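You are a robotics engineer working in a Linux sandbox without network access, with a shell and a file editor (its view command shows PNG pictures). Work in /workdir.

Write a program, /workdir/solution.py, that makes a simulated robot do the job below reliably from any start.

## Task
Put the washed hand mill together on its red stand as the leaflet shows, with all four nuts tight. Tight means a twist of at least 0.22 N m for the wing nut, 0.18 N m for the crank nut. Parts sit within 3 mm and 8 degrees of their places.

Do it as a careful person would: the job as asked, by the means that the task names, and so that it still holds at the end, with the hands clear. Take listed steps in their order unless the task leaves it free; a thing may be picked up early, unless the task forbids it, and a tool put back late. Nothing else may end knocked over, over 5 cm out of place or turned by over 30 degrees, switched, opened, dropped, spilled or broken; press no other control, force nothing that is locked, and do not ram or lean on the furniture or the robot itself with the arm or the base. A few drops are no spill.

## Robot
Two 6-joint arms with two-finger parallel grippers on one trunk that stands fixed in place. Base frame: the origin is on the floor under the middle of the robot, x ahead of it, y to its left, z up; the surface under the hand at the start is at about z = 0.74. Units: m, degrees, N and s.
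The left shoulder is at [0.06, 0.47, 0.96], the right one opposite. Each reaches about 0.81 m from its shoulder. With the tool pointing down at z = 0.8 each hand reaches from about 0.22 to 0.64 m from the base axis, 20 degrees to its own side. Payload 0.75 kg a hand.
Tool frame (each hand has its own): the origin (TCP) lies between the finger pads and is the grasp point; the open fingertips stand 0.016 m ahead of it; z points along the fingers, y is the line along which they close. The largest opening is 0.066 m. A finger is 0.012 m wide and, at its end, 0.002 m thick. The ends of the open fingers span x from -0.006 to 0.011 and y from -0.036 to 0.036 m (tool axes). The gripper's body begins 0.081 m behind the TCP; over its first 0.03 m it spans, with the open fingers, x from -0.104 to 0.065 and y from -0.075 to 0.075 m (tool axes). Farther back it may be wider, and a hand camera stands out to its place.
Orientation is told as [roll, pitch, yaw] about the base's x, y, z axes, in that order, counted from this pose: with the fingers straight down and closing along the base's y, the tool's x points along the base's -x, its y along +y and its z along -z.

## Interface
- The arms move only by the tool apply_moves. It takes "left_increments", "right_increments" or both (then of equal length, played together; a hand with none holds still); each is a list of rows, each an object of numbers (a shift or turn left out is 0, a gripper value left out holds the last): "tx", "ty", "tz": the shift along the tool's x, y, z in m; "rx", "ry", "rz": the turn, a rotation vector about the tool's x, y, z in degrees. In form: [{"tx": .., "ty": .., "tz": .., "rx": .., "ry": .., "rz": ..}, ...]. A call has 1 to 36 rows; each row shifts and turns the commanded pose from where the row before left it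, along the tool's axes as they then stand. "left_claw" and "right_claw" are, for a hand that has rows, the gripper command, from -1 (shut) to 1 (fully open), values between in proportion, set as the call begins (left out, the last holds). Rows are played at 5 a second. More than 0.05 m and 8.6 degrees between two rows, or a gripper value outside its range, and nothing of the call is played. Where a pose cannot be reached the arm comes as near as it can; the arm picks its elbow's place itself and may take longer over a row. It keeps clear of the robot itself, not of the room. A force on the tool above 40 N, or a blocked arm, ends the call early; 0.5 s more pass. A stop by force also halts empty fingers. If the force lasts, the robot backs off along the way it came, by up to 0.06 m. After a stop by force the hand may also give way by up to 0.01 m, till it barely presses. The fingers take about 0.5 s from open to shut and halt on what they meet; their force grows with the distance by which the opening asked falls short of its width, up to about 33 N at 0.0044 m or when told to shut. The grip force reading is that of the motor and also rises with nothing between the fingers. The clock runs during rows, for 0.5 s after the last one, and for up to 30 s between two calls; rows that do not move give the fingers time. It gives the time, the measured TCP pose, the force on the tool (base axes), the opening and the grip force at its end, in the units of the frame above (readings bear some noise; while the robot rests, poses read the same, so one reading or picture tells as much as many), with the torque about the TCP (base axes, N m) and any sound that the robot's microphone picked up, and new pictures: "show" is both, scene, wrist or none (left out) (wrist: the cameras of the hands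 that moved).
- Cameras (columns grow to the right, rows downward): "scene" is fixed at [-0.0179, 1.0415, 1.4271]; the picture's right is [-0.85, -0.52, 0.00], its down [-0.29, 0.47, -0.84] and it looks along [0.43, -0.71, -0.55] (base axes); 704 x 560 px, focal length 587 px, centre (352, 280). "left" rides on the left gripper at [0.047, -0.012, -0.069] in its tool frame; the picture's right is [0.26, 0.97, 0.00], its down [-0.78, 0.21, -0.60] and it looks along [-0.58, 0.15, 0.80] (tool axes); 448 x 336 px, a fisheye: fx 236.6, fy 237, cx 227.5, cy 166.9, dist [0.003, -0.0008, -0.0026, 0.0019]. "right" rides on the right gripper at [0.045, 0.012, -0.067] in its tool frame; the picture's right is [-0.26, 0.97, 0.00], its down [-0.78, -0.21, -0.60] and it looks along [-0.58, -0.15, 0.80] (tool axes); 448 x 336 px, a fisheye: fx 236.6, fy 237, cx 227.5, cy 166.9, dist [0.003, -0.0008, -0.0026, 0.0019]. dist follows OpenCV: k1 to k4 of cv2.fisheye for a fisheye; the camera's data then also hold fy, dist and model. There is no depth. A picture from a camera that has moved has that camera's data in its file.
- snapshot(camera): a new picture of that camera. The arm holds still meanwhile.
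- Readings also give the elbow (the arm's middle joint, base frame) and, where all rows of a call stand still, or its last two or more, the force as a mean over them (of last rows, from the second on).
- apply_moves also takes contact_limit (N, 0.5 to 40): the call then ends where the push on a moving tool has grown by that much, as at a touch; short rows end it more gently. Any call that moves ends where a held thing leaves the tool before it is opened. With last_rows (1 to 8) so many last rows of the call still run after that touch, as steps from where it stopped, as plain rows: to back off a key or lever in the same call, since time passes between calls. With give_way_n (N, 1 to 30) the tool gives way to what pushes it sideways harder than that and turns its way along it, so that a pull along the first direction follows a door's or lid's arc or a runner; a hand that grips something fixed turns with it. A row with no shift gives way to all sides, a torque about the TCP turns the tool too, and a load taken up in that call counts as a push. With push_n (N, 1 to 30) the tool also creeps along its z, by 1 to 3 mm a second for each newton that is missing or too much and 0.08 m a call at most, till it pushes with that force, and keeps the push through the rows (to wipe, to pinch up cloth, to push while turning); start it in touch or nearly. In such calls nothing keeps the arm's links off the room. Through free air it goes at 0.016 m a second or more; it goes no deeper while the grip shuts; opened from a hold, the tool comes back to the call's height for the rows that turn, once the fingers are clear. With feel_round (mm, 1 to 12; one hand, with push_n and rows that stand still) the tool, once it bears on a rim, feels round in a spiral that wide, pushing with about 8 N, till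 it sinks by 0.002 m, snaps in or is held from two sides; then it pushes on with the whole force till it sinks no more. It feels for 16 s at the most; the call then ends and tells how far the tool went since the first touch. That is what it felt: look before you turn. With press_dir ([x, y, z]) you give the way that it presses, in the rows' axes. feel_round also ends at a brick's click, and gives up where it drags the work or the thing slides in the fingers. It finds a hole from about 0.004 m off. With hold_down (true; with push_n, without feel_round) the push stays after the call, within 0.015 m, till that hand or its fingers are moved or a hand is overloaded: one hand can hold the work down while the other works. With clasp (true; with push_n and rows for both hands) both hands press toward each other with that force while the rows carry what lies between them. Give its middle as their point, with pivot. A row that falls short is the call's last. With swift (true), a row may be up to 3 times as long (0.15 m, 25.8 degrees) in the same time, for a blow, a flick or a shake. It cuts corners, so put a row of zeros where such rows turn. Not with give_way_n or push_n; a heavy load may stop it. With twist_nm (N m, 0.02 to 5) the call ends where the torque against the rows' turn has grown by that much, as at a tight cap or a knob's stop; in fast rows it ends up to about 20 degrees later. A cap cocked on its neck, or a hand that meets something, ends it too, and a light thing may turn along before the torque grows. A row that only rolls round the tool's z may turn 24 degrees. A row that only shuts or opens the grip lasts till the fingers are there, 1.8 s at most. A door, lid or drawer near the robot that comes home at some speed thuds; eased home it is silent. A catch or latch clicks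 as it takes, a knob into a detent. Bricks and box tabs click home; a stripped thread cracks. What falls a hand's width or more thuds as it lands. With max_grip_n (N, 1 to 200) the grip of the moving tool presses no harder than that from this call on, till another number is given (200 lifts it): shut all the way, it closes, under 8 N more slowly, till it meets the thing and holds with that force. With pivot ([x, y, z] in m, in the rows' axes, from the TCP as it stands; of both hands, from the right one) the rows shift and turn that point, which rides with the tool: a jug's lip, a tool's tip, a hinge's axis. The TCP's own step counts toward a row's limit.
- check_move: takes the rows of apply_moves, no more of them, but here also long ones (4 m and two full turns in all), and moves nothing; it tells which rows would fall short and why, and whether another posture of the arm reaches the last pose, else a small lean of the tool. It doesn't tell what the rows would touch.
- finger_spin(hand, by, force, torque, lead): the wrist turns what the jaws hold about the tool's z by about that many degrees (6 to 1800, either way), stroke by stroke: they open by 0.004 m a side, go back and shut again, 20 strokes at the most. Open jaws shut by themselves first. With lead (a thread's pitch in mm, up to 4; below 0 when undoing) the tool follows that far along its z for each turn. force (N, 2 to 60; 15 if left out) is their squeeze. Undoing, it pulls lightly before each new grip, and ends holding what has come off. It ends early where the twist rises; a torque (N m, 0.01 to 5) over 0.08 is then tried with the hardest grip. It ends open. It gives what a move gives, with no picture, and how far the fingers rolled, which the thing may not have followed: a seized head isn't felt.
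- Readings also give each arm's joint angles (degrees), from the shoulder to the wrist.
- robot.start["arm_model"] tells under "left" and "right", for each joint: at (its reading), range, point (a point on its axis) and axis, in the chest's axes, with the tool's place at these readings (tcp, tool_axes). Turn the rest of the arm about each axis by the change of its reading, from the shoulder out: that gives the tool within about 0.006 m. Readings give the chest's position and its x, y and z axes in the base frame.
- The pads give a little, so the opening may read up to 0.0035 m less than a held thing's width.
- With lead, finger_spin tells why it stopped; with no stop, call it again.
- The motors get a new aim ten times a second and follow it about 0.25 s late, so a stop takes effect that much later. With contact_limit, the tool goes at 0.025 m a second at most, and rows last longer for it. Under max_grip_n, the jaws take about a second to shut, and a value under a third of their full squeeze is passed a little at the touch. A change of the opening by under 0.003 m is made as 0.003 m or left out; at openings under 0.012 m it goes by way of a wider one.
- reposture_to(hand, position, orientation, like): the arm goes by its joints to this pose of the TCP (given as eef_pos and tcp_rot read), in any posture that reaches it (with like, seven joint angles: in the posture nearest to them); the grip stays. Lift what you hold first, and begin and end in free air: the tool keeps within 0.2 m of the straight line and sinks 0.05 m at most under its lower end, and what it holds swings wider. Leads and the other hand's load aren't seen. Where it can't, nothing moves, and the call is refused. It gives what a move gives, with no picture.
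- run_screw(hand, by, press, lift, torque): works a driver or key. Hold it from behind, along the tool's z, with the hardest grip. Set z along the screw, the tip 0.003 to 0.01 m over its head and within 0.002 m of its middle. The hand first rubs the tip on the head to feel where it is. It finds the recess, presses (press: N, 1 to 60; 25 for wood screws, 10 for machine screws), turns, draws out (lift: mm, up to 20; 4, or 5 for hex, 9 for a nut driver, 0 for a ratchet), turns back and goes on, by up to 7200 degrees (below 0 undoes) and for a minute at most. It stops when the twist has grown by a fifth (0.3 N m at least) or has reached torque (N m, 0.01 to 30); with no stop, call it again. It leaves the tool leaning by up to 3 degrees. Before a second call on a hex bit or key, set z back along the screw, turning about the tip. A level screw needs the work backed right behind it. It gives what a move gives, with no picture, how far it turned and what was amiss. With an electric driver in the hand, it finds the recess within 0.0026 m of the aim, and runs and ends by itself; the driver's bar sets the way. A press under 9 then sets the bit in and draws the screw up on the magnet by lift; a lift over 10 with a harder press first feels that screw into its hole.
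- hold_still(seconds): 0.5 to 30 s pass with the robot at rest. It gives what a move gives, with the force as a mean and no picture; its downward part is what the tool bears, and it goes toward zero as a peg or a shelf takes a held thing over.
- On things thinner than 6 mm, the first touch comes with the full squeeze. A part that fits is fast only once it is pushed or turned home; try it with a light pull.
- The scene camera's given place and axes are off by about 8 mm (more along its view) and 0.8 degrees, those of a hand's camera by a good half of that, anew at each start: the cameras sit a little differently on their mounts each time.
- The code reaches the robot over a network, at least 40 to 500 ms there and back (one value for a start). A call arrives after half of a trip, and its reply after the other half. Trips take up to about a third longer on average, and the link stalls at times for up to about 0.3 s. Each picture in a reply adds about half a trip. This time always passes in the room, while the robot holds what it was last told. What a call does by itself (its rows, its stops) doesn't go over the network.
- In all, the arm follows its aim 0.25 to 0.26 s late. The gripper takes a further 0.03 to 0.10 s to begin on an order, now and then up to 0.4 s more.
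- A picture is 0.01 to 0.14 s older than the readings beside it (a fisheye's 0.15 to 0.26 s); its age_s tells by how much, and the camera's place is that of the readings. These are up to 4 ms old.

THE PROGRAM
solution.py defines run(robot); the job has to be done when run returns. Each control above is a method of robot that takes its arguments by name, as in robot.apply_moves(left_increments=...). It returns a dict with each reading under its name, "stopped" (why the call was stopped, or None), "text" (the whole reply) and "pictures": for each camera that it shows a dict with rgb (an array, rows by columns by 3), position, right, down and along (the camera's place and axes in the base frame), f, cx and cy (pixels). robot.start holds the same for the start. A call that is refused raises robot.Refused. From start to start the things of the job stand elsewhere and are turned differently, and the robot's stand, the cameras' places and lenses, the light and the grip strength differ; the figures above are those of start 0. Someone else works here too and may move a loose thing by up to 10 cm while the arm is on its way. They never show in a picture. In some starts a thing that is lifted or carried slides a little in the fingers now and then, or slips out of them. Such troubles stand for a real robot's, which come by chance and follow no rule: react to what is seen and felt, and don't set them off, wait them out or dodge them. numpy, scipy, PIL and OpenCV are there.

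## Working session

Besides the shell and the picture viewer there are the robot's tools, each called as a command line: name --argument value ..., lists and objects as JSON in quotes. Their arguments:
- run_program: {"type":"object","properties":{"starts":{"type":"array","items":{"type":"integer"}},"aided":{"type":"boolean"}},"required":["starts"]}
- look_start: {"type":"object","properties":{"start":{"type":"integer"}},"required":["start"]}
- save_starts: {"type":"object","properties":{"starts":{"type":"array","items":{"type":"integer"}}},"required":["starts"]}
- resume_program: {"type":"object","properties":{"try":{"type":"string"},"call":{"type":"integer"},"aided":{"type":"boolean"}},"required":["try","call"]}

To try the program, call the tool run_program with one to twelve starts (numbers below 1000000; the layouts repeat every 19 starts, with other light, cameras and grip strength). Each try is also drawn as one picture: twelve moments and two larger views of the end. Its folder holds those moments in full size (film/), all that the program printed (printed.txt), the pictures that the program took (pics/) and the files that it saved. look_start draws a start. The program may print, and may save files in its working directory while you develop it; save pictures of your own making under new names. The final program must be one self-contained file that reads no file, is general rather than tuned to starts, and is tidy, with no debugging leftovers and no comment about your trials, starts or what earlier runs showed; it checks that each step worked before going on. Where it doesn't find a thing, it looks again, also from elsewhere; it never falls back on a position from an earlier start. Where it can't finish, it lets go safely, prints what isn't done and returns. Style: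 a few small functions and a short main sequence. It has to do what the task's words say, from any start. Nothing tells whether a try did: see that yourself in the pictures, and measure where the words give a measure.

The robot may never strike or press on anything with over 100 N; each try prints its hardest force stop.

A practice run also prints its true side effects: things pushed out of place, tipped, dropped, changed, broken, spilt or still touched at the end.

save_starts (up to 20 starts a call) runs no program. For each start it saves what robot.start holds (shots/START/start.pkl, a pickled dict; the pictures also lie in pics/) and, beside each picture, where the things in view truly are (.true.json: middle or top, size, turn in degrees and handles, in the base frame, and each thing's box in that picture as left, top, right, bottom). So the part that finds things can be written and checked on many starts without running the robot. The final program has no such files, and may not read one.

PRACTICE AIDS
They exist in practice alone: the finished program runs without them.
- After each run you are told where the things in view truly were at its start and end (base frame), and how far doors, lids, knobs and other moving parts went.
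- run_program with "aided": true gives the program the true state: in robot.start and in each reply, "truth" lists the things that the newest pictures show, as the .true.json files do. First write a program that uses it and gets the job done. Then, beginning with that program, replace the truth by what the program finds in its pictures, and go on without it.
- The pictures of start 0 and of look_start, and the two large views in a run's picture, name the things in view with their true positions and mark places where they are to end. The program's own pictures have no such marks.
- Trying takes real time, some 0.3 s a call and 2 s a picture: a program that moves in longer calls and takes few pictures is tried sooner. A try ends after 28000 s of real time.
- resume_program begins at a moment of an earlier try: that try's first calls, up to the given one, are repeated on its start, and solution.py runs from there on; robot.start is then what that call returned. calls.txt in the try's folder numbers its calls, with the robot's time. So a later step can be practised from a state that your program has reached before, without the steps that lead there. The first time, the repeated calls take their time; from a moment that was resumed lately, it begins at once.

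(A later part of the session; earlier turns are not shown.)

```bash
cd /workdir && cat src/a_geometry.py src/b_arm.py
```

```text
"""Assembles the hand mill on its stand.

The arms first calibrate themselves on the grain of the table. Every part is then found and measured by
fitting the edges of its model to the hand cameras' pictures: on the table, in the fingers and in its place.
Poses are 4 x 4 matrices in the base frame, in metres; the models are drawn in millimetres.
"""
import itertools
from collections import namedtuple
from contextlib import contextmanager, suppress
from functools import lru_cache
from operator import itemgetter

import cv2
import numpy as np
from numpy.linalg import inv, norm
from scipy.spatial.transform import Rotation

TABLE = 0.74
MM = 0.001
DEG = np.pi / 180
UP = np.array([0.0, 0.0, 1.0])
cheapest = itemgetter(0)


class Trouble(Exception):
    """A step did not work as planned."""


class Blocked(Trouble):
    """A move was not begun because something is in its way."""


class Missing(Exception):
    """Something that the job needs cannot be found."""


# ---------------------------------------------------------------- poses

def shift(x=0.0, y=0.0, z=0.0):
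    pose = np.eye(4)
    pose[:3, 3] = x, y, z
    return pose


def turn(angle, axis=2):
    """A turn about the x, y or z axis, or one for each of many angles."""
    i, j = (axis + 1) % 3, (axis + 2) % 3
    pose = np.zeros(np.shape(angle) + (4, 4))
    pose[..., axis, axis] = pose[..., 3, 3] = 1
    pose[..., i, i] = pose[..., j, j] = np.cos(angle)
    pose[..., j, i] = np.sin(angle)
    pose[..., i, j] = -pose[..., j, i]
    return pose


def motion(step):
    """The pose of a shift and a rotation vector."""
    pose = shift(*step[:3])
    pose[:3, :3] = cv2.Rodrigues(np.array(step[3:], float))[0]
    return pose


def between(start, end):
    """The shift and rotation vector from one pose to another, in the axes of the first."""
    step = inv(start) @ end
    return np.r_[step[:3, 3], Rotation.from_matrix(step[:3, :3]).as_rotvec()]


def carry(pose, points):
    return np.asarray(points) @ pose[:3, :3].T + pose[:3, 3]


def heading(pose):
    return np.arctan2(pose[1, 0], pose[0, 0])


def lean(pose):
    return np.arccos(np.clip(pose[2, 2], -1, 1))


def wrap(angle, period=2 * np.pi):
    return (angle + period / 2) % period - period / 2


def distance(a, b):
    return norm(a[:3, 3] - b[:3, 3])


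def unit(vectors):
    return vectors / (norm(vectors, axis=-1, keepdims=True) + 1e-15)


# ---------------------------------------------------------------- arms

ELBOW, FOREARM, HAND = (0.05955, 0.0, 0.3), 0.3, 0.1997
LIMITS = np.radians([(-100, -60, 23, -110, 8, -170), (100, 69.5, 165, 110, 121, 170)])
STIFFNESS = np.array([43, 265, 227, 78, 37, 10.4])
ERROR_SPREAD = np.r_[[1.5 * DEG] * 6, [8 * MM] * 3, [0.5 * DEG] * 3, [2 * MM] * 3, [0.3 * DEG] * 2]
OPENING, TIP = 66 * MM, 16 * MM
ROLL = np.eye(6)[5]


def chain(q):
    """The tool's pose in the shoulder's frame, for one set of joint angles or for many."""
    a = np.moveaxis(q, -1, 0)
    return (turn(a[0]) @ turn(a[1], 1) @ shift(*ELBOW) @ turn(a[2], 1) @ shift(z=FOREARM)
            @ turn(a[3]) @ turn(a[4], 1) @ turn(a[5]) @ shift(z=HAND))


def unchain(pose):
    """The joint angles for tool poses in the shoulder's frame; not numbers where a pose is too far."""
    x, y, z = np.moveaxis(pose[..., :3, 3] - HAND * pose[..., :3, 2], -1, 0)
    upper, crook, pan = norm(ELBOW), np.arctan2(ELBOW[0], ELBOW[2]), np.arctan2(y, x)
    with np.errstate(invalid='ignore'):
        bend = np.arccos((x * x + y * y + z * z - upper ** 2 - FOREARM ** 2) / (2 * upper * FOREARM))
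    pitch = np.arctan2(np.hypot(x, y), z) - np.arctan2(FOREARM * np.sin(bend), upper + FOREARM * np.cos(bend))
    wrist = turn(-pitch - bend, 1) @ turn(-pan) @ pose
    return np.stack([pan, pitch - crook, bend + crook, np.arctan2(wrist[..., 1, 2], wrist[..., 0, 2]),
                     np.arccos(np.clip(wrist[..., 2, 2], -1, 1)),
                     np.arctan2(wrist[..., 2, 1], -wrist[..., 2, 0])], -1)


def lead(q, side=0):
    """How far the joints' orders must run ahead of them: against their weight, and against friction on one side."""
    tool = chain(q)
    reach = norm(tool[:2, 3] - HAND * tool[:2, 2])
    sag = np.radians([0, 3 * reach - 0.3, 0.35, -0.55 * np.sin(q[3]) * np.sin(q[4]), 0.15, 0])
    return side * np.radians([0.11, 1.6 * reach + 0.06, 0.35, 0.1, 0.14, 0.12]) - sag


def claw(gap):
    return min(2 * gap / OPENING - 1, 1)


def picture_pose(picture):
    pose = shift(*picture['position'])
    pose[:3, :3] = Rotation.from_matrix(np.c_[picture['right'], picture['down'], picture['along']]).as_matrix()
    return pose


class Arm:
    """One arm. `error` holds what calibration finds: joint offsets, the camera's mount, the shoulder's place.
    `order` is the posture that the motors are believed to aim at, with a variance of `doubt` times their jitter's.
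    `load` is the thing in its fingers, taken from `source` with `grip`; `hold` is the tool's pose in the load's
    frame, and `match` tells how well the load fitted its picture when it was taken."""

    def __init__(self, robot, side):
        self.robot, self.side = robot, side
        self.outward = 1 if side == 'left' else -1
        self.shoulder = shift(0.06, 0.47 * self.outward, 0.96)
        self.error = np.zeros(len(ERROR_SPREAD))
        self.load = self.grip = self.hold = self.source = self.match = self.wood = None
        self.read(robot.start)
        self.order, self.doubt = self.q + lead(self.q), 3.5
        self.mount = inv(self.shoulder @ chain(self.q)) @ picture_pose(robot.start['pictures'][side])

    def read(self, reply):
        pose = shift(*reply[self.side + '_eef_pos'])
        pose[:3, :3] = Rotation.from_euler('xyz', reply[self.side + '_tcp_rot'], degrees=True).as_matrix()
        angles = np.delete(np.radians(reply[self.side + '_joint angles']), 2)
        angles[[0, 3, 5]] *= -self.outward
        self.q = self.blend(angles, pose @ turn(np.pi, 1))
        self.gap = reply[self.side + '_finger_gap']
        self.reply = reply

    def blend(self, q, pose):
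        """The joint angles that agree best with both the angles and the tool pose as read."""
        here, weight = chain(q), np.array([3, 3, 3, 1, 1, 1])
        slope = np.array([between(here, there) for there in chain(q + 1e-5 * np.eye(6))]) * weight / 1e-5
        miss = between(self.shoulder @ here, pose) * weight
        return q + np.linalg.solve(slope @ slope.T + np.eye(6), slope @ miss)

    def base(self, error):
        return self.shoulder @ motion(np.r_[error[12:], 0])

    def tool(self, q=None):
        """Where the tool truly is."""
        return self.base(self.error) @ chain((self.q if q is None else q) + self.error[:6])

    def camera(self, q, error):
        return self.base(error) @ chain(q + error[:6]) @ self.mount @ motion(error[6:12])

    def joints(self, pose):
        return unchain(inv(self.base(self.error)) @ pose) - self.error[:6]

    def reachable(self, q):
        low, high = np.minimum(LIMITS[0], self.q - 2 * DEG), np.maximum(LIMITS[1], self.q + 2 * DEG)
        return np.all((q > low) & (q < high), axis=-1)

    def bearing(self, point):
        return np.arctan2(point[1] - self.shoulder[1, 3], point[0] - self.shoulder[0, 3])

    def call(self, orders, rest=0, claw=None, **options):
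        """Plays joint orders as rows, then some rows at rest."""
        poses = chain(np.array([self.order, *orders]))
        steps = [between(a, b) / np.repeat([1, DEG], 3) for a, b in zip(poses, poses[1:])] + [np.zeros(6)] * rest
        rows = [dict(zip(('tx', 'ty', 'tz', 'rx', 'ry', 'rz'), step.tolist())) for step in steps]
        if claw is not None:
            options[self.side + '_claw'] = float(claw)
        self.order = orders[-1] if len(orders) else self.order
        for first in range(0, len(rows), 36):
            wanted = {k: v for k, v in options.items() if k != 'show' or first + 36 >= len(rows)}
            self.read(self.robot.apply_moves(**{self.side + '_increments': rows[first:first + 36]}, **wanted))
            if self.reply['stopped'] or 'out of reach' in self.reply['text']:
                self.order, self.doubt = self.q + lead(self.q), 3.5
                raise Trouble(f"the {self.side} arm was stopped ({self.reply['stopped'] or 'out of reach'})")

    def follow(self, path, pace=40 * MM, rest=1, free=True, **options):
        """Goes through joint postures, with at most `pace` a row. In free air it learns from its miss."""
        orders, last, order, side = [], self.q, self.order, np.zeros(6)
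        for q in path:
            side = np.where(abs(q - last) > 0.03 * DEG, np.sign(q - last), side)
            aim = q + lead(q, side)
            probe = chain(np.linspace(order, aim, 9))
            steps = np.array([between(a, b) for a, b in zip(probe, probe[1:])]) * 8
            rows = max(norm(steps[:, :3], axis=1).max() / pace, norm(steps[:, 3:], axis=1).max() / (8 * DEG))
            orders += list(np.linspace(order, aim, int(rows) + 2)[1:])
            last, order = q, aim
        self.doubt += (0.2 + 0.3 * abs(last - self.q)[:5].max()) ** 2
        self.call(orders, rest, **options)
        if free:
            gain = self.doubt / (self.doubt + np.where(side, 1, 3))
            self.order, self.doubt = self.order + gain * (self.q - last), self.doubt * (1 - gain)

    def glide(self, pose, pace=6 * MM, **options):
        """Goes to a pose along a straight line."""
        here = self.tool()
        step = between(here, pose)
        count = int(max(norm(step[:3]) / (10 * MM), norm(step[3:]) / (6 * DEG))) + 1
        path = self.joints(np.array([here @ motion(step * (k + 1) / count) for k in range(count)]))
        if not self.reachable(path).all():
            raise Trouble(f'the {self.side} arm cannot reach that far')
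        self.follow(path, pace, **options)

    def settle(self, pose, level, upright, tries=5):
        """Goes to a pose until the fingertips are within these distances of their place."""
        for _ in range(tries):
            miss = carry(self.tool(), TIP * UP) - carry(pose, TIP * UP)
            if norm(miss[:2]) < level and abs(miss[2]) < upright:
                return
            self.glide(pose)

    def roll(self, angle, pace=20 * DEG, **options):
        """Turns the last joint alone."""
        self.call(np.linspace(self.order, self.order + angle * ROLL, int(abs(angle) / pace) + 2)[1:], **options)

    @contextmanager
    def pressing(self, force):
        """Lets the soft joints press with a force on what the fingers hold."""
        levers = (self.tool(self.q + 1e-5 * np.eye(6)) - self.tool())[:, :3, 3] / 1e-5
        offset, shares = levers @ force / STIFFNESS, np.array([[0.3], [0.7], [1.0]])
        self.call(self.order + shares * offset)
        yield
        self.call(self.order - shares * offset)

    def twist(self):
        """The torque against a forward roll."""
        return -self.tool()[:3, 2] @ self.reply[self.side + '_moment']

    def open(self, gap):
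        self.call([], 2, claw=claw(gap))

    def shut(self, grip):
        """Shuts the fingers, and tells whether they have met something as wide as the grip."""
        self.call([], 3, claw=-1, max_grip_n=grip.squeeze)
        return max(grip.width - 5 * MM, 0.5 * MM) < self.gap < grip.width + 3 * MM

    def look(self):
        self.call([], 1, show='wrist')
        return View(self)
```

```bash
cd /workdir && cat src/c_view.py src/d_shape.py src/e_models.py src/f_fit.py
```

```text
# ---------------------------------------------------------------- pictures and calibration

class View:
    """The newest picture of an arm's fisheye camera."""

    def __init__(self, arm):
        picture = arm.reply['pictures'][arm.side]
        self.arm, self.gap, self.rgb = arm, arm.gap, np.ascontiguousarray(picture['rgb'][..., :3], np.uint8)
        self.focal = np.array([picture['f'], picture['fy']])
        self.centre = np.array([picture['cx'], picture['cy']])
        self.bend = np.r_[np.array(picture['dist'])[::-1], 1]
        self.q = arm.blend(arm.q, picture_pose(picture) @ inv(arm.mount))
        self.pose = arm.camera(self.q, arm.error)

    @property
    def eye(self):
        return self.pose[:3, 3]

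    @property
    def fingers(self):
        return fingers(self.arm.tool(self.q), self.gap)

    @property
    @lru_cache(12)
    def gradients(self):
        smooth = cv2.GaussianBlur(self.rgb.astype(np.float32), (0, 0), 0.6)
        return [cv2.Scharr(smooth, -1, *axis).astype(np.int16) for axis in ((1, 0), (0, 1))]

    @property
    @lru_cache(12)
    def colours(self):
        """The picture's colours against the table's, and a last channel that is 0 where the fingers are."""
        rows, columns = np.indices(self.rgb.shape[:2])
        clear = (np.hypot(columns - self.centre[0], rows - self.centre[1]) < 1.05 * self.focal[0]).astype(np.uint8)
        for finger in self.fingers:
            cv2.fillConvexPoly(clear, cv2.convexHull(self.project(finger.skin).astype(np.int32)), 0)
        colours = chroma(self.rgb) - self.arm.wood
        colours[(self.rgb[..., 0] > 240) & (colours[..., 1] > -0.17)] = 0
        return np.dstack([colours, cv2.erode(clear, np.ones((7, 7), np.uint8))])

    def shows(self, points, blockers=()):
        """Which points lie within the picture with nothing in front of them."""
        pixels = self.project(points)
        shown = np.all((pixels > 4) & (pixels < np.array(self.rgb.shape[1::-1]) - 5), axis=-1)
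        shown &= norm(pixels - self.centre, axis=-1) < 1.05 * self.focal[0]
        for thing in blockers:
            shown[shown] = ~thing.hides(self.eye, points[shown])
        return shown

    def project(self, points):
        local = (points - self.eye) @ self.pose[:3, :3]
        aside = np.hypot(local[..., 0], local[..., 1]) + 1e-12
        angle = np.minimum(np.arctan2(aside, local[..., 2]), 1.4)
        scale = angle * np.polyval(self.bend, angle * angle) / aside
        return self.centre + self.focal * local[..., :2] * scale[..., None]

    def sample(self, image, pixels, outside=0):
        """The image's values at these pixels."""
        spots = pixels.reshape(-1, pixels.shape[-2], 2).astype(np.float32)
        values = cv2.remap(image, spots, None, cv2.INTER_LINEAR, borderValue=[outside] * 4)
        return values.reshape(pixels.shape[:-1] + image.shape[2:])


def chroma(rgb):
    """Logarithms of red over green, of green over blue and of the brightness."""
    level = np.log(cv2.GaussianBlur(rgb.astype(np.float32), (0, 0), 0.8) + 6)
    return np.dstack([level[..., 0] - level[..., 1], level[..., 1] - level[..., 2], level.mean(2)])


def wood_colour(views):
    colours = np.vstack([chroma(view.rgb)[:170:4, ::4].reshape(-1, 3) for view in views])
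    red = np.concatenate([view.rgb[:170:4, ::4, 0].ravel() for view in views])
    wooden = (colours[:, 2] > 4.3) & (colours[:, 1] > 0.2) & (colours[:, 1] < 0.6)
    unclipped = wooden & (red <= max(np.percentile(red[wooden], 25), 230))
    return np.array([*np.median(colours[unclipped, :2], axis=0), np.median(colours[wooden, 2])])


def grain_map(view):
    """The table's grain as seen from above in 1 mm cells: the map, where it is valid, and its first cell."""
    colour = chroma(view.rgb) - view.arm.wood
    bare = (abs(colour[..., 0]) < 0.12) & (abs(colour[..., 1]) < 0.2) & (colour[..., 2] > -0.9)
    bare = cv2.erode(bare.astype(np.uint8), np.ones((5, 5), np.uint8)).astype(np.float32)
    first = np.round(view.eye[:2] / MM).astype(int) - 300
    points = np.dstack([*((np.mgrid[:600, :600] + first[:, None, None]) * MM), np.full((600, 600), TABLE)])
    pixels = view.project(points)
    valid = view.sample(bare, pixels) > 0.99
    valid &= norm(points - view.eye, axis=2) ** 2 / (view.eye[2] - TABLE) < 2.8 * MM * view.focal[0]
    weight = valid.astype(np.float32)
    grey = view.sample(np.log(view.rgb[..., 1:].mean(2, dtype=np.float32) + 8), pixels) * weight
    fine, broad = [cv2.GaussianBlur(grey, (0, 0), s) / (cv2.GaussianBlur(weight, (0, 0), s) + 1e-4) for s in (1, 6)]
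    return ((fine - broad) * weight).astype(np.float16), cv2.blur(weight, (41, 41)) > 0.88, first


def match_grain(one, other, radius, half=20):
    """Patches of grain found in both maps: their two places and how sharply they are fixed."""
    cells = np.argwhere(one[1][::24, ::24]) * 24
    theirs = cells + one[2] - other[2]
    inside = (np.minimum(cells - half, theirs - half - radius).min(1) >= 0)
    inside &= np.maximum(cells + half, theirs + half + radius).max(1) < 600
    for (i, j), (k, m) in zip(cells[inside], theirs[inside]):
        if not other[1][k, m]:
            continue
        patch = one[0][i - half:i + half + 1, j - half:j + half + 1]
        area = other[0][k - half - radius:k + half + radius + 1, m - half - radius:m + half + radius + 1]
        score = cv2.matchTemplate(area.astype(np.float32), patch.astype(np.float32), cv2.TM_CCOEFF_NORMED)
        y, x = np.unravel_index(score.argmax(), score.shape)
        if score[y, x] < 0.7 or min(y, x) < 1 or max(y, x) >= 2 * radius:
            continue
        s = score[y - 1:y + 2, x - 1:x + 2]
        skew = (s[0, 2] + s[2, 0] - s[0, 0] - s[2, 2]) / 4
        curve = np.array([[2 * s[1, 1] - s[0, 1] - s[2, 1], skew], [skew, 2 * s[1, 1] - s[1, 0] - s[1, 2]]])
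        sharp, axes = np.linalg.eigh(curve)
        if sharp[0] > 1e-4:
            fine = np.clip(np.linalg.solve(curve, [s[2, 1] - s[0, 1], s[1, 2] - s[1, 0]]) / 2, -1, 1)
            there = other[2] + (k + y - radius, m + x - radius) + fine
            yield (one[2] + (i, j)) * MM, there * MM, (axes * np.sqrt(sharp / 0.1)).T


def grain_ties(views, radius):
    """For pairs of overlapping views: the rays of the second to shared patches, and matrices that turn the
    first one's lines of sight to these patches into misses, in units of their accuracy."""
    maps = [grain_map(view) for view in views]
    areas = [set(map(tuple, (np.argwhere(m[1][::20, ::20]) * 20 + m[2]) // 20)) for m in maps]
    ties = []
    for i, view in enumerate(views):
        partners = sorted(set(range(len(views))) - {i}, key=lambda j: -len(areas[i] & areas[j]))
        for j in partners[:4] + [j for j in partners[4:] if views[j].arm is not view.arm][:2]:
            found = list(match_grain(maps[i], maps[j], radius))
            if found:
                mine, theirs, sharp = map(np.array, zip(*found))
                mine, theirs = [np.c_[p, np.full(len(p), TABLE)] - v.eye for p, v in ((mine, view), (theirs, views[j]))]
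                flatten = np.dstack([np.tile(np.eye(2), (len(mine), 1, 1)), -mine[:, :2] / mine[:, 2:]])
                gauge = sharp @ flatten @ view.pose[:3, :3] * norm(mine, axis=1)[:, None, None] / (0.3 * MM)
                ties.append((np.full(len(mine), i), np.full(len(mine), j), theirs @ views[j].pose[:3, :3], gauge))
    if not ties:
        raise Trouble("the table's grain cannot be made out")
    return [np.concatenate(column) for column in zip(*ties)]


def calibrate(arms, views, radii=(45, 30, 10, 5)):
    """Finds the arms' errors that make the table's grain agree between all views."""
    def misses(errors):
        errors = dict(zip(arms, errors.reshape(len(arms), -1)))
        poses = np.array([view.arm.camera(view.q, errors[view.arm]) for view in views])
        a, b = poses[first], poses[second]
        sight = np.einsum('nij,nj->ni', b[:, :3, :3], rays)
        points = b[:, :3, 3] + sight * (TABLE - b[:, 2:3, 3]) / sight[:, 2:]
        return np.einsum('nij,nj->ni', gauge, unit(np.einsum('nji,nj->ni', a[:, :3, :3], points - a[:, :3, 3])))

    for arm in arms:
        arm.wood = wood_colour([view for view in views if view.arm is arm])
    errors = np.concatenate([arm.error for arm in arms])
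    prior = np.tile(ERROR_SPREAD, len(arms)) ** -2
    for radius in radii:
        first, second, rays, gauge = grain_ties(views, radius)
        miss = misses(errors)
        slope = np.array([(misses(errors + step) - miss).ravel() for step in 1e-6 * np.eye(len(errors))]) / 1e-6
        for scale in np.geomspace(2 * radius, 1.2, 20):
            size = (miss ** 2).sum(1) / scale ** 2
            weighted = slope * np.repeat(1 / (1 + size) / (1 + size / 9), 2) / max(1, scale / 3) ** 2
            errors = errors - np.linalg.solve(weighted @ slope.T + np.diag(prior), weighted @ miss.ravel() + prior * errors)
            miss = misses(errors)
        for arm, error in zip(arms, errors.reshape(len(arms), -1)):
            arm.error = error
        for view in views:
            view.pose = view.arm.camera(view.q, view.arm.error)
    return np.median(norm(miss, axis=1))


# ---------------------------------------------------------------- shapes

def lathe(*profile, at=(0, 0), count=36):
    """A solid of rings (radius, z). A third number makes a ring a hexagon, with that radius to its flats."""
    angle = np.arange(count) * 2 * np.pi / count
    radii = [r / np.cos(angle % (60 * DEG) - 30 * DEG) if hexagon else r for r, _, *hexagon in profile]
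    return np.array([np.c_[at[0] + r * np.cos(angle), at[1] + r * np.sin(angle), np.full(count, ring[1])]
                     for r, ring in zip(radii, profile)])


def loft(sections):
    """A solid through convex sections, closed at both ends."""
    sections = np.array(sections, float)
    ends = np.broadcast_to(sections.mean(1, keepdims=True), sections.shape)
    return np.concatenate([ends[:1], sections, ends[-1:]])


def slab(outline, half):
    return loft([[(x, y, z) for x, z in outline] for y in (-half, half)])


def box(x0, x1, half, z0, z1):
    return slab([(x0, z0), (x1, z0), (x1, z1), (x0, z1)], half)


def around(solid, *degrees):
    return [carry(turn(angle * DEG), solid) for angle in degrees]


def fractions(count):
    return (np.arange(count) + 0.5) / count


class Shape:
    """Solids as triangles, as samples of their edges and as points all over their skin."""

    def __init__(self, *solids, step=2 * MM):
        quads, edges = [], []
        for a in solids:
            b = np.roll(a, -1, 1)
            c, d = np.roll(b, -1, 0), np.roll(a, -1, 0)
            normal = np.cross(c - a, d - b)
            outward = np.sign((normal * a).sum())
            normal = unit(normal) * outward
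            quads.append(np.stack([a, b, c, d][::int(outward)], 2).reshape(-1, 4, 3) * MM)
            edges += [np.stack([a * MM, end * MM, normal, np.roll(normal, 1, axis)], 2).reshape(-1, 4, 3)
                      for axis, end in enumerate((b, d))]
        quads, edges = np.concatenate(quads), np.concatenate(edges)
        self.triangles = np.concatenate([quads[:, :3], quads[:, [0, 2, 3]]])
        self.skin = np.vstack([self.sprinkle(*quad, 0.8 * step) for quad in quads])
        self.centre = np.average(self.triangles.sum(1) / 4, 0, np.linalg.det(self.triangles))
        self.radius = norm(self.skin - self.centre, axis=1).max()
        start, end, left, right = edges.transpose(1, 0, 2)
        length, bend = norm(end - start, axis=1), (left * right).sum(1)
        real = (bend < 0.9999) & (length > 0.2 * MM) & (norm(left, axis=1) * norm(right, axis=1) > 0.5)
        counts = np.maximum(np.round(length / step), 1).astype(int) * real
        which = np.repeat(np.arange(len(edges)), counts)
        self.points = start[which] + np.concatenate([fractions(n) for n in counts if n])[:, None] * (end - start)[which]
        self.tangents, self.sides, self.sharp = unit(end - start)[which], edges[which, 2:], bend[which] < 0.8
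        self.weights = np.minimum(length[which] / counts[which] / step, 1)

    @staticmethod
    def sprinkle(a, b, c, d, step):
        u = fractions(int(np.ceil(max(norm(b - a), norm(c - d)) / step)))[:, None, None]
        v = fractions(int(np.ceil(max(norm(d - a), norm(c - b)) / step)))[:, None]
        return ((a + u * (b - a)) * (1 - v) + (d + u * (c - d)) * v).reshape(-1, 3)

    def hides(self, eye, points):
        """Which of the points it hides from an eye; all in its own frame."""
        sight, hidden = points - eye, np.zeros(len(points), bool)
        along = np.clip(sight @ (self.centre - eye) / (sight * sight).sum(1), 0, 1)
        near = np.flatnonzero(norm(eye + along[:, None] * sight - self.centre, axis=1) < self.radius)
        if len(near):
            corners = self.triangles - eye
            duals = np.cross(np.roll(corners, -1, 1), np.roll(corners, -2, 1))
            volume = (duals[:, 0] * corners[:, 0]).sum(1)
            duals = (duals[volume < -1e-13] / volume[volume < -1e-13, None, None]).transpose(1, 0, 2)
            for some in np.array_split(near, len(near) // 200 + 1):
                shares = duals.astype(np.float32) @ sight[some].T.astype(np.float32)
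                behind = shares.sum(0) > 1 + 0.5 * MM / norm(sight[some], axis=1)
                hidden[some] = ((shares.min(0) > 0.001) & behind).any(0)
        return hidden

    def outline(self, eye):
        """The edge samples on its silhouette and on creases that face the eye."""
        facing = ((eye - self.points)[:, None] * self.sides).sum(2) > 0
        return np.flatnonzero((facing[:, 0] != facing[:, 1]) | (self.sharp & facing[:, 0]))


class Thing:
    """A model at a pose."""

    def __init__(self, name, pose):
        self.name, self.shape, self.pose = name, SHAPES[name], pose

    @property
    def centre(self):
        return carry(self.pose, self.shape.centre)

    @property
    def skin(self):
        return carry(self.pose, self.shape.skin)

    def hides(self, eye, points):
        back = inv(self.pose)
        return self.shape.hides(carry(back, eye), carry(back, points))


# ---------------------------------------------------------------- the mill and the gripper

POST = 82
WING = [(7.4, 1.7), (17.8, 9), (19.3, 19.5), (17.2, 22), (11.1, 22), (6.7, 10.5)]
CHUTE = slab([(-100, 28), (-52, 47), (-52, 61), (-100, 42.5)], 1)
FINGER = loft([[(x0, y0, z), (x1, y0, z), (x1, y1, z), (x0, y1, z)] for x0, x1, y0, y1, z in [
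    (-3, 8, 0, 2, 16), (-24, 28, 2, 22, -42), (-24, 28, 2.5, 26, -52), (-16, 20, 3, 28, -57), (-16, 20, 3, 30, -75)]])
SHAPES = {
    'finger': Shape(FINGER, step=4 * MM),
    'thumb': Shape(FINGER * (1, -1, 1), step=4 * MM),
    'stand': Shape(lathe((13, 0), (102, 0), (102, 8), (64, 8), (64, 44), (51.5, 44), (51.5, 50), (13, 50), count=72),
                   *around(lathe((0, 8), (11.5, 8), (11.5, 60), (4, 60), (4, 114), (0, 114), at=(POST, 0), count=18),
                           0, 120, 240),
                   *around(lathe((0, 8), (6.2, 8), (6.2, 13), (0, 13), at=(86, 0), count=12), 60, 150, 210, 300),
                   slab([(-100, 28), (-52, 47), (-52, 49), (-100, 30)], 16.5), CHUTE + (0, 17.5, 0), CHUTE - (0, 17.5, 0)),
    'block': Shape(box(-23, 77, 22, 0, 30), lathe((13, 29), (13.1, 29), (13.1, 30.1), (13, 30.1), at=(52, 0)),
                   box(-44.3, -23, 11, 0, 3), box(77, 98.3, 11, 0, 3)),
    'bush': Shape(lathe((7.45, 0), (11.7, 0), (11.7, 18), (17, 18), (17, 28), (7.45, 28))),
    'shaft': Shape(lathe((0, 0), (6.4, 0), (6.4, 26), (14, 26), (14, 29), (7.5, 29, 6), (7.5, 139, 6), (4.7, 139, 6),
                         (4.7, 151, 6), (4, 151), (4, 163), (0, 163))),
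    'sweeper': Shape(lathe((8.7, 11, 6), (16, 11), (16, 23), (8.7, 23, 6)),
                     *around(box(20, 49, 2, 0, 16), 30, 150, 270), *around(box(15, 21, 2, 12, 15.9), 30, 150, 270)),
    'round plate': Shape(lathe((8.9, 0, 6), (48, 0), (48, 7.3), (15.6, 7.3), (15.6, 18), (8.9, 18, 6), count=48)),
    'auger': Shape(lathe((8.5, 0, 6), (15, 0), (15, 40), (8.5, 40, 6))),
    'guard': Shape(loft(around(np.array([(54, 0, 0), (58, 0, 0), (58, 0, 40), (54, 0, 40)]), *np.linspace(-157, 157, 48)))),
    'spacer': Shape(lathe((5.1, 0), (9, 0), (9, 26), (5.1, 26))),
    'eared plate': Shape(lathe((24, 0), (50, 0), (50, 7), (29, 7), (29, 19), (24, 19), count=48),
                         *around(lathe((5.3, 0), (12, 0), (12, 7), (5.3, 7), at=(POST, 0), count=24), 0, 120, 240),
                         *around(box(48, 73, 7.7, 0, 7), 0, 120, 240)),
    'buffer': Shape(lathe((4.95, 0), (11, 0), (11, 9), (4.95, 9))),
    'wing nut': Shape(lathe((4.2, 0), (8.4, 0), (8.4, 11.5), (4.2, 11.5), count=24),
                      *around(slab(WING, 1.5), 0, 180), step=1.5 * MM),
    'hopper': Shape(lathe((30, 0), (33, 0), (33, 12), (56, 70), (53, 70), (30, 12), count=48)),
    'crank': Shape(lathe((5.8, 0, 6), (13, 0), (13, 13.5), (5.8, 13.5, 6)), box(11, 96, 6.7, 0, 5.5),
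                   lathe((0, 5.5), (6, 5.5), (12.7, 37), (8, 58), (0, 60), at=(89.5, 0), count=24)),
    'crank nut': Shape(lathe((4.1, 0), (10.6, 0), (10.6, 6.4), (15.7, 6.4), (15.7, 18), (4.1, 18))),
}
RED, BRASS, IRON, STEEL = (0.7, 0.0, -0.8), (0.14, 0.65, -0.6), (-0.14, -0.3, -0.5), (-0.14, -0.28, -0.1)
COLOURS = {'stand': RED, 'block': STEEL, 'shaft': (-0.03, -0.05, -0.6), 'hopper': RED, 'eared plate': IRON,
           'round plate': IRON, 'guard': BRASS, 'crank': RED, 'sweeper': (-0.5, 0.1, -0.6), 'crank nut': (-0.6, -0.8, -0.3),
           'auger': STEEL, 'bush': BRASS, 'spacer': BRASS, 'buffer': (-0.06, -0.17, -1.1), 'wing nut': STEEL}
PERIODS = {'stand': 360, 'block': 360, 'shaft': 60, 'eared plate': 120, 'round plate': 60, 'guard': 360,
           'crank': 360, 'sweeper': 120, 'auger': 60, 'wing nut': 180}


def fingers(tool, gap):
    return [Thing('finger', tool @ shift(y=gap / 2)), Thing('thumb', tool @ shift(y=-gap / 2))]


# ---------------------------------------------------------------- fitting models to pictures

def spread(x, y, z, rx, ry, rz):
    """How far a pose may be off, given in millimetres and degrees."""
    return np.array([x * MM, y * MM, z * MM, rx * DEG, ry * DEG, rz * DEG])


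def visible_edges(things, view, others):
    """Points on the things' edges that a view shows, their directions and their weights."""
    samples = []
    for thing in things:
        some = thing.shape.outline(carry(inv(thing.pose), view.eye))
        samples.append(np.c_[carry(thing.pose, thing.shape.points[some]),
                             thing.shape.tangents[some] @ thing.pose[:3, :3].T, thing.shape.weights[some]])
    samples = np.vstack(samples)
    samples = samples[view.shows(samples[:, :3], [*view.fingers, *things, *others])]
    return samples[:, :3], samples[:, 3:6], samples[:, 6]


def edge_peaks(view, pixels, normals, reach):
    """Along each normal: the distances at which the picture has an edge across it, and how clear each is."""
    steps = np.arange(-reach, reach + 0.1, 0.5)
    gx, gy = [view.sample(g, pixels[:, None] + steps[:, None] * normals[:, None]) / 32 for g in view.gradients]
    nx, ny = normals.T[..., None, None]
    strength = np.maximum(norm(gx * nx + gy * ny, axis=2) - 0.7 * norm(gx * ny - gy * nx, axis=2), 0)
    a, b, c = strength[:, :-2], strength[:, 1:-1], strength[:, 2:]
    peak = (b > a) & (b >= c)
    offsets = steps[1:-1] + peak * 0.25 * (a - c) / np.minimum(a - 2 * b + c, -1e-6)
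    return offsets, peak * b * b / (b * b + 36) * np.sqrt(np.minimum(b, 40) / 20)


def edge_rows(view, points, tangents, frame, reach):
    """How the edges move across themselves in the picture as `frame` moves, and the peaks near them."""
    pixels = view.project(points)
    normals = unit(view.project(points + 0.1 * MM * tangents) - pixels)[:, ::-1] * (1, -1)
    push = ((view.project(points + 1e-5 * frame[:3, :3].T[:, None]) - pixels) * normals).sum(2).T / 1e-5
    return np.c_[push, np.cross(carry(inv(frame), points), push)], *edge_peaks(view, pixels, normals, reach)


def fit(things, views, frame, leeway, others=(), reach=6):
    """The motion of things as one, with `leeway` in the axes of `frame`, that lays their edges on those in the
    pictures, and the share of their edges that the pictures then bear out."""
    seen = [(view, *visible_edges(things, view, others)) for view in views]
    seen = [entry for entry in seen if len(entry[1]) > 5]
    if not seen:
        return np.eye(4), 0.0
    weights, state = np.concatenate([entry[3] for entry in seen]), np.zeros(6)
    for blurs in np.geomspace(reach / 2, 0.6, 12).reshape(3, 4):
        move = frame @ motion(state) @ inv(frame)
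        rows = [edge_rows(view, carry(move, points), tangents @ move[:3, :3].T, move @ frame, round(2 * blurs[0]) + 1)
                for view, points, tangents, _ in seen]
        slope, offsets, clear = map(np.concatenate, zip(*rows))
        step = np.zeros(6)
        for blur in np.repeat(blurs, 2):
            pull = clear * np.exp(-0.5 * ((offsets - (slope @ step)[:, None]) / blur) ** 2)
            total = pull.sum(1)
            trust = weights * total / (total + 0.15)
            aim = (pull * offsets).sum(1) / (total + 1e-9)
            step = np.linalg.solve(slope.T * trust @ slope + np.diag(leeway ** -2),
                                   slope.T @ (trust * aim) - state / leeway ** 2)
        state = between(np.eye(4), motion(state) @ motion(step))
    return frame @ motion(state) @ inv(frame), trust.sum() / weights.sum()


def adjust(thing, views, leeway, others=(), reach=6):
    """Fits one thing, with `leeway` about its middle and in the base's axes."""
    move, support = fit([thing], views, shift(*thing.centre), leeway, others, reach)
    thing.pose = move @ thing.pose
    return support
```

```bash
cd /workdir && cat src/g_find.py src/h_plan.py
```

```text
# ---------------------------------------------------------------- finding things

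SURE, LIKELY = 0.58, 0.4
REVERSIBLE = ('spacer', 'buffer', 'auger', 'guard')
PLAINNESS = {'block': 0.01, 'shaft': 0.01, 'stand': 0.1}
CELL, CORNER, CELLS = 2 * MM, np.array([0.1, -0.85]), (420, 950)
X, Y = np.indices(CELLS) * CELL + CORNER[:, None, None]


def cells(points):
    """The map cells that points lie over."""
    return tuple(np.clip(((points[..., i] - CORNER[i]) / CELL + 0.5).astype(int), 0, CELLS[i] - 1) for i in (0, 1))


def disc(radius):
    return cv2.getStructuringElement(cv2.MORPH_ELLIPSE, (2 * radius + 1,) * 2)


def height_map(things):
    heights = np.zeros(CELLS, np.float32)
    for thing in things:
        skin = thing.skin
        np.maximum.at(heights, cells(skin), (skin[:, 2] - TABLE).astype(np.float32))
    return heights


def hull(mask):
    points = cv2.convexHull(np.argwhere(mask)[:, ::-1].astype(np.int32))
    return cv2.fillConvexPoly(np.zeros(CELLS, np.uint8), points, 1) > 0


def clearance(free):
    """Each cell's distance from the nearest one that is not free."""
    return cv2.distanceTransform(free.astype(np.uint8), cv2.DIST_L2, 5) * CELL


def mosaic(views, level):
    """The mean colour that the views see at each cell, at a height over the table."""
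    total = np.zeros(CELLS + (4,), np.float32)
    for view in views:
        window = tuple(slice(max(c - 170, 0), min(c + 170, n)) for c, n in zip(cells(view.eye), CELLS))
        points = np.dstack([X[window], Y[window], np.full(X[window].shape, TABLE + level)])
        colour = view.sample(view.colours, view.project(points))
        weight = (colour[..., 3] > 0.99) * (view.eye[2] - TABLE) ** 3 / norm(points - view.eye, axis=2) ** 5
        total[window] += colour * weight[..., None]
    return np.where(total[..., 3:] > 0.01, total[..., :3] / (total[..., 3:] + 1e-9), np.float32(9))


def likeness(colours, name):
    """From 0 for the table's colour or any other to 1 for that of the named thing."""
    scale = np.array([0.06, 0.08, 0.45], np.float32)
    colours, own = colours / scale, np.array(COLOURS[name], np.float32) / scale
    share = np.clip(colours @ own / (own @ own), 0, 1.5)
    stray = norm(colours - share[..., None] * own, axis=-1) / (1 + 0.1 * norm(own))
    return np.minimum(share, 1) * np.exp(-0.5 * stray ** 2)


def resting_poses(shape):
    """The ways in which a shape can lie on the table, rolled about its x axis; upright comes first."""
    poses = turn(np.arange(0, 360, 2) * DEG, 0) @ shift(*-shape.centre)
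    depth = -(poses[:, 2, :3] @ shape.skin[::3].T).min(1) - poses[:, 2, 3]
    stable = [k for k in range(91) if depth[k] <= np.roll(depth, 8 - k)[:17].min()]
    return [shift(z=TABLE + depth[k]) @ poses[k] for k in [0, *(k for k in stable if k > 10)]]


def stencil(shape, pose):
    """Weights for the cells round a thing, positive on its lower faces and negative beside it, and their height."""
    reach = int(shape.radius / CELL) + 6
    top, skin = np.zeros((2 * reach + 1,) * 2, np.float32), carry(pose, shape.skin)
    np.maximum.at(top, tuple(np.round(skin[:, :2].T / CELL).astype(int) + reach), skin[:, 2] - TABLE + 1e-5)
    level = 0.75 * np.percentile(top[top > 0], 10)
    own, body = (top > 0) & (top < level + 24 * MM), (top > 0).astype(np.uint8)
    beside = cv2.dilate(body, disc(4)) > cv2.dilate(body, disc(1))
    return (own / own.sum() - 1.1 * beside / beside.sum()).astype(np.float32), level


def nearest_views(views, point, count=6):
    views = [view for view in views if view.shows(point[None], view.fingers)[0]]
    return sorted(views, key=lambda view: norm(view.eye - point))[:count]


def leaflet_heights(views, things):
    """The heights of the leaflet, which leans back from its foot behind the stand."""
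    colours, x, y = mosaic(views, 0), X - things[0].pose[0, 3], Y - things[0].pose[1, 3]
    paper = (colours[..., 1] < -0.14) & (colours[..., 2] > -0.5) & (x > 0.12) & (abs(y) < 0.5) & (height_map(things) == 0)
    paper = cv2.morphologyEx(paper.astype(np.uint8), cv2.MORPH_OPEN, disc(2))
    outlines, foot = cv2.findContours(paper, cv2.RETR_EXTERNAL, cv2.CHAIN_APPROX_SIMPLE)[0], np.zeros(CELLS, np.uint8)
    outlines = [outline for outline in outlines if cv2.arcLength(outline, True) * CELL > 0.3]
    if outlines:
        cv2.fillConvexPoly(foot, cv2.convexHull(np.vstack(outlines)), 1)
    behind = np.maximum.accumulate(cv2.dilate(foot, np.ones((5, 31), np.uint8)), 0)
    return np.minimum(np.cumsum(behind, 0) * CELL * 1.8, 0.28).astype(np.float32)


def colour_share(thing, views, others):
    """How much of what the views show of a thing has its colour."""
    skin, shares = thing.skin[::len(thing.shape.skin) // 300], []
    for view in views:
        shown = skin[view.shows(skin, [*view.fingers, thing, *others])]
        if len(shown):
            shares += list(likeness(view.sample(view.colours, view.project(shown))[:, :3], thing.name))
    return np.mean(shares) if shares else 0.0


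def weigh(thing, views, others, heights):
    """Fits a thing that may be some millimetres off, and tells how well the pictures then bear it out.
    It may tilt only where it lies on its side or over something else."""
    adjust(thing, views, spread(4, 4, 2, 0.1, 0.1, 10), others)
    loose = lean(thing.pose) % np.pi > 10 * DEG or heights[cells(thing.skin)].any()
    tilt = min(1.2 * MM / thing.shape.radius ** 2, 4) if loose else 0.02
    support = adjust(thing, views, spread(2, 2, 2, tilt, tilt, 5), others, 3)
    return support * min(colour_share(thing, views, others) / PLAINNESS.get(thing.name, 0.25), 1)


def best_turn(thing, views, others, degrees, leeway=spread(1, 1, 0.3, 0.1, 0.1, 6)):
    """Turns a thing about its own axis to whichever of these angles the pictures bear out best."""
    trials = []
    for angle in degrees:
        turned = Thing(thing.name, thing.pose @ turn(angle * DEG))
        move, support = fit([turned], views, turned.pose, leeway, others, 4)
        trials.append((support, move @ turned.pose))
    thing.pose = max(trials, key=lambda trial: trial[0])[1]


def best_apart(found):
    """Things with their merits, best first, without those that stand in the place of a better one."""
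    found = sorted(found, key=lambda entry: -entry[0])
    return [(merit, thing) for k, (merit, thing) in enumerate(found)
            if all(norm(thing.centre - better.centre) > 14 * MM for _, better in found[:k])]


class Search:
    """Looks for things in a set of views: first by their colour as seen from above, then by their edges."""

    def __init__(self, views, area):
        self.views, self.area, self.mosaics = views, area, {}

    def hints(self, name, rest, free):
        """Likely poses of a thing that lies in this way, with their scores."""
        shape = SHAPES[name]
        level = round(stencil(shape, rest)[1] / (7 * MM))
        if level not in self.mosaics:
            self.mosaics[level] = mosaic(self.views, level * 7 * MM)
        like = likeness(self.mosaics[level], name) * free
        period = PERIODS.get(name, 1) if abs(rest[2, 2]) > 0.99 else 360
        best, yaws = np.zeros(CELLS, np.float32), np.zeros(CELLS)
        for yaw in np.arange(0, period * DEG, min(15 * DEG, 8 * MM / shape.radius)):
            score = cv2.filter2D(like, -1, stencil(shape, turn(yaw) @ rest)[0], borderType=cv2.BORDER_CONSTANT)
            yaws[score > best] = yaw
            best = np.maximum(best, score)
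        peaks = map(tuple, np.argwhere((best == cv2.dilate(best, disc(5))) & (best > 0.06)))
        return [(best[c], shift(*(CORNER + np.array(c) * CELL)) @ turn(yaws[c]) @ rest) for c in peaks]

    def trials(self, name, pose, others, heights):
        """The thing fitted from a hint: as it is, turned where its colour hides its turn, and perched on something."""
        thing = Thing(name, pose)
        views = nearest_views(self.views, thing.centre)
        others = [other for other in others if norm(other.centre - thing.centre) < 0.25]
        if name == 'stand':
            weigh(thing, views, others, heights)
            best_turn(thing, views[:3], others, range(0, 120, 10))
            best_turn(thing, views, others, (0, 120, 240))
        if name == 'auger':
            adjust(thing, views, spread(4, 4, 2, 0.1, 0.1, 10), others)
            best_turn(thing, views, others, (0, 20, 40))
        second = pose @ shift(x=54 * MM) @ turn(np.pi) if name == 'block' else shift(z=8 * MM) @ pose
        for thing in (thing, Thing(name, second)):
            merit = weigh(thing, views, others, heights)
            yield merit * np.mean(thing.skin[:, 2] - TABLE > heights[cells(thing.skin)] - 3 * MM) ** 2, thing

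    def find(self, name, count, others, fallen=False):
        """Up to `count` things of one name that are not among the others, with their merits."""
        alike = [other for other in others if likeness(np.array(COLOURS[other.name]), name) > 0.4]
        heights = height_map(others)
        free = self.area & (heights < 12 * MM) & (cv2.dilate(height_map(alike), disc(2)) == 0)
        rests = resting_poses(SHAPES[name])
        rests = rests[:len(rests) - (name in REVERSIBLE)] if fallen else rests[name == 'wing nut':][:1]
        hints = sorted((hint for rest in rests for hint in self.hints(name, rest, free)), key=lambda hint: -hint[0])
        found = []
        for _, pose in hints[:count + 30]:
            for merit, thing in self.trials(name, pose, others, heights):
                found.append((merit, thing))
                if merit > SURE:
                    break
            found = best_apart(found)
            if sum(merit > SURE for merit, _ in found) >= count and not fallen:
                break
        return [(merit, thing) for merit, thing in found[:count] if merit > LIKELY]


# ---------------------------------------------------------------- planning

TRUNK = np.maximum(0.125 * (X < 0.187), ((X < 0.17) & (abs(Y) < 0.2))
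                   * (0.23 + np.sqrt(np.maximum(0.17 ** 2 - X ** 2 - Y ** 2, 0)))).astype(np.float32)
BODY = Shape(box(-20, 20, 75, -100, -81), slab([(38, -74), (55, -61), (68, -79), (51, -96), (20, -96), (20, -84)], 24),
             box(-104, -20, 24, -145, -95), box(-35, 35, 40, -200, -100), step=11 * MM).skin
FINGER_TIP = SHAPES['finger'].skin[SHAPES['finger'].skin[:, 2] > -8 * MM]
FINGER_ROOT = SHAPES['finger'].skin[SHAPES['finger'].skin[:, 2] <= -8 * MM][::5]
FOREARM_SKIN = Shape(box(-24, 24, 34, -90, 24), box(-34, 34, 34, -240, -90), step=14 * MM).skin
Plan = namedtuple('Plan', 'cost arm grip hold gap goal', defaults=[np.inf] + 5 * [None])


def both(points, gap):
    """Points of one finger, on both fingers at this opening."""
    points = points + (0, gap / 2, 0)
    return np.vstack([points, points * (1, -1, 1)])


def hand_points(*gaps):
    return np.vstack([BODY[::2], *(both(np.vstack([FINGER_ROOT[::3], FINGER_TIP[::10]]), gap) for gap in gaps)])


def spots(poses, points):
    """Where the points lie at each of many poses."""
    poses = poses.astype(np.float32)
    return points.astype(np.float32) @ poses[:, :3, :3].swapaxes(1, 2) + poses[:, None, :3, 3]


class Terrain:
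    """The heights of what stands on the table, widened by several margins."""
    MARGINS = {0: 0.0, 1: 1.5 * MM, 2: 3.5 * MM, 4: 6.5 * MM, 7: 12 * MM, 11: 20 * MM}

    def __init__(self, things, keep_off):
        heights = np.max([height_map(things), keep_off, TRUNK], 0)
        heights = np.where(heights > 0, heights + TABLE, 0).astype(np.float32)
        self.layers = [(cv2.dilate(heights, disc(radius)), margin) for radius, margin in self.MARGINS.items()]

    def room(self, points):
        """For each set of points, its distance from the things, up to 25 mm."""
        over, room = np.ravel_multi_index(cells(points), CELLS), np.full(len(points), 25 * MM)
        for layer, margin in self.layers:
            room = np.minimum(room, np.maximum((points[..., 2] - layer.take(over)).min(1), margin))
        return room

    def arm_room(self, arm, q, points):
        """The same for the forearm and for points that ride with the tool, with the table counted in."""
        rooms = []
        for some in np.array_split(q, len(q) // 200 + 1):
            tools = arm.tool(some)
            forearms = tools @ shift(z=-HAND) @ turn(-some[:, 5]) @ turn(-some[:, 4], 1)
            places = np.hstack([spots(tools, points), spots(forearms, FOREARM_SKIN)])
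            rooms.append(np.minimum(self.room(places), places[..., 2].min(1) - TABLE))
        return np.concatenate(rooms)


def strain(q):
    """How awkward postures are: near a joint's limit, or stretched; infinite where they cannot be taken."""
    margin = np.minimum(q - LIMITS[0], LIMITS[1] - q) / DEG
    cost = (np.clip(1 - margin / (10, 10, 30, 25, 20, 25), 0, 1) ** 2).sum(-1) * 2 + (q[..., 5] / np.pi) ** 2 * 0.2
    return np.where(margin.min(-1) > 0.8, cost, np.inf)


def slant(tools):
    """The angle between the fingers and straight down."""
    return np.arccos(np.clip(-tools[..., 2, 2], -1, 1))


def route(arm, goal, terrain, points):
    """Postures that lead to the goal, high enough for the points that ride with the tool to clear everything."""
    def risk(a, b, leaving=False):
        ends = spots(arm.tool(np.linspace(a, b, 5)), points[::20])
        count = int(norm(np.diff(ends, axis=0), axis=2).max() * 4 / (12 * MM)) + 2
        room = terrain.arm_room(arm, np.linspace(a, b, count), points)
        tight = room < 3 * MM
        return (np.clip(1 - room / (20 * MM), 0, 1) ** 2).sum() + 100 * tight[tight.argmin() * leaving:].sum()

    def ways_up(q):
        tool, ways = arm.tool(q), [(0.0, q)]
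        back = -unit((tool[:3, 3] - arm.shoulder[:3, 3]) * (1, 1, 0))
        for rise in np.arange(0.04, min(0.34, 1.15 - tool[2, 3]), 0.04):
            above = arm.joints(np.array([shift(*(rise * UP + b * back)) @ tool for b in np.arange(0, rise + 0.01, 0.02)]))
            ways += [(rise + risk(q, way, True), way) for way in above[arm.reachable(above)][:1]]
        return ways

    best, pairs = (np.inf, []), itertools.product(ways_up(arm.q), ways_up(goal))
    for cost, a, b in sorted(((up + down, a, b) for (up, a), (down, b) in pairs), key=cheapest):
        if cost < best[0]:
            best = min(best, (cost + risk(a, b), [a, b, goal]), key=cheapest)
    if best[0] > 100:
        raise Blocked('there is no free way for the arm')
    return [q for q, last in zip(best[1], [arm.q, *best[1]]) if abs(q - last).max() > 1e-6]


class Grip:
    """A way to pinch a part, in millimetres and degrees in its own frame: at which height, how wide it is there, how
    far the fingertips reach past that point and from which sides. A wall is pinched at a `radius` and has a `slope`;
    a knob stands `aside`. `middle` is the point across the fingers that meets the part."""

    def __init__(self, z, width, past=5, sides=range(0, 360, 5), radius=0, slope=0, aside=0, middle=2.5, squeeze=200):
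        self.width, self.sides, self.squeeze = width * MM, np.radians(sides), squeeze
        self.origin, self.point = shift(aside * MM), shift(0, radius * MM, z * MM) @ turn(-slope * DEG, 0)
        self.pinch = shift(middle * MM, 0, TIP - past * MM)
        self.release = np.clip(self.width + 6 * MM, 14 * MM, OPENING)
        self.rolls = (0, np.pi) if radius or slope else (0,)

    def tools(self, limit, fine):
        """The tool's poses in the part's frame, tilted up to a limit. A tilted fingertip is drawn back a little."""
        tilts = np.arange(-limit, limit + 1, 2 if fine else 8) * DEG
        back = np.array([shift(z=-min(2.5 * abs(np.sin(2 * tilt)), 1.5) * MM) for tilt in tilts])
        sides = turn(self.sides if fine or len(self.sides) < 12 else self.sides[::3])[:, None]
        return np.concatenate([self.origin @ sides @ self.point @ turn(np.pi + tilts, 1) @ turn(roll)
                               @ inv(self.pinch) @ back for roll in self.rolls]).reshape(-1, 4, 4)


# The first grip of each part serves to put it in its place, the others only to move it about on the table.
GRIPS = {
    'bush': [Grip(24.5, 34)],
    'shaft': [Grip(122, 16, 8, range(0, 360, 60))],
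    'sweeper': [Grip(18, 32, 5, range(30, 390, 60)), Grip(21, 32, 2.5)],
    'round plate': [Grip(13.5, 31.2)],
    'auger': [Grip(31, 34, 8)],
    'guard': [Grip(34, 4, 6, range(135, 410, 5), 56)],
    'spacer': [Grip(18, 18, 8), Grip(21, 18, 3)],
    'eared plate': [Grip(13.5, 58)],
    'buffer': [Grip(5.5, 22, 4, squeeze=8)],
    'wing nut': [Grip(6.5, 16.8, 4.5, (0, 180), middle=0.7), Grip(18, 38.6, 5, (90, 270)), Grip(5.75, 11.5, 4, [0], slope=90)],
    'hopper': [Grip(62, 3, 7, radius=51.3, slope=21.6)],
    'crank': [Grip(7.5, 26, 5, [*range(-30, 45, 5), *range(150, 215, 5)]),
              Grip(37, 25, 6, [*range(45, 140, 5), *range(225, 320, 5)], aside=89.5)],
    'crank nut': [Grip(12.5, 31.4, middle=0.7), Grip(14.5, 31.4, 3)],
}
LIFT = 40 * MM


def reach_costs(arm, tools, rise):
    """How awkward it is to come straight down to these poses from so far above."""
    cost = np.maximum(strain(arm.joints(tools)), 0.8 * strain(arm.joints(shift(z=rise) @ tools)))
    return np.where(slant(tools) < 58 * DEG, cost + (slant(tools) / (35 * DEG)) ** 2, np.inf)


def ease(arm, points):
    """How awkward it is for an arm to pinch something at these points."""
    tools = np.array([turn(arm.bearing(points.T)) @ turn(np.pi - tilt, 1) for tilt in np.arange(0, 57, 7) * DEG])
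    tools[..., :3, 3] = points
    return reach_costs(arm, tools, LIFT).min(0)


def crowding(arm, tools, gap, terrain, tip_terrain):
    """How tight it is for the hand at these poses; infinite where it would strike something."""
    tips = spots(tools, both(FINGER_TIP, gap))
    tip_room = np.where(tips[..., 2].min(1) > TABLE - 0.5 * MM, tip_terrain.room(tips), 0)
    room = terrain.arm_room(arm, arm.joints(tools), np.vstack([BODY, both(FINGER_ROOT, gap)]))
    cost = np.clip(1 - tip_room / (6 * MM), 0, 1) ** 2 + 1.5 * np.clip(1 - room / (12 * MM), 0, 1) ** 2
    return np.where((tip_room > 0.5 * MM) & (room > 1.2 * MM), cost + 4 * (room < 2.5 * MM), np.inf)


def pickups(arms, thing, grips, others, keep_off):
    """The ways to take a thing: for each arm and grip a plan of arrays, without a goal."""
    terrains = Terrain([*others, thing], keep_off), Terrain(others, keep_off)
    for fine in (False, True):
        ways = []
        for arm, (rank, grip) in itertools.product(arms, enumerate(grips)):
            holds = grip.tools(176 if lean(thing.pose) > 30 * DEG else 56, fine)
            askew = np.arcsin(np.clip(abs((thing.pose @ holds)[:, 2, 1]), 0, 1)) * (thing.name != 'hopper')
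            costs = reach_costs(arm, thing.pose @ holds, LIFT) + np.where(askew < 30 * DEG, 3 * askew ** 2, np.inf)
            holds, costs = holds[np.isfinite(costs)], costs[np.isfinite(costs)] + 0.3 * rank
            if len(holds):
                gaps = np.minimum(grip.width + np.array([18, 12, 7]) * MM, OPENING)
                tight = np.array([crowding(arm, thing.pose @ holds, gap, *terrains) + 0.3 * k for k, gap in enumerate(gaps)])
                ways.append(Plan(costs + tight.min(0), arm, grip, holds, gaps[tight.argmin(0)]))
        if least_cost(ways) < 2.5:
            break
    return ways


def least_cost(ways):
    return min((way.cost.min() for way in ways), default=np.inf)


def best_plan(ways, goals, goal_costs, rise, terrain):
    """The cheapest pair of a way to take a thing and a goal to let it go at."""
    best = Plan()
    for costs, arm, grip, holds, gaps, _ in ways:
        some = np.argsort(costs)[:min(np.isfinite(costs).sum(), 200000 // len(goals))]
        bounds = [reach_costs(arm, goals @ holds[k], rise) + costs[k] + goal_costs for k in some]
        bounds = np.ravel(bounds)
        order = np.argsort(bounds)[:np.isfinite(bounds).sum()]
        for batch in np.array_split(order, len(order) // 150 + 1)[:60]:
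            if not len(batch) or bounds[batch[0]] > best.cost:
                break
            hold, goal = some[batch // len(goals)], batch % len(goals)
            total = bounds[batch] + crowding(arm, goals[goal] @ holds[hold], grip.release, terrain, terrain)
            k = total.argmin()
            best = min(best, Plan(total[k], arm, grip, holds[hold[k]], gaps[hold[k]], goals[goal[k]]), key=cheapest)
    return best
```

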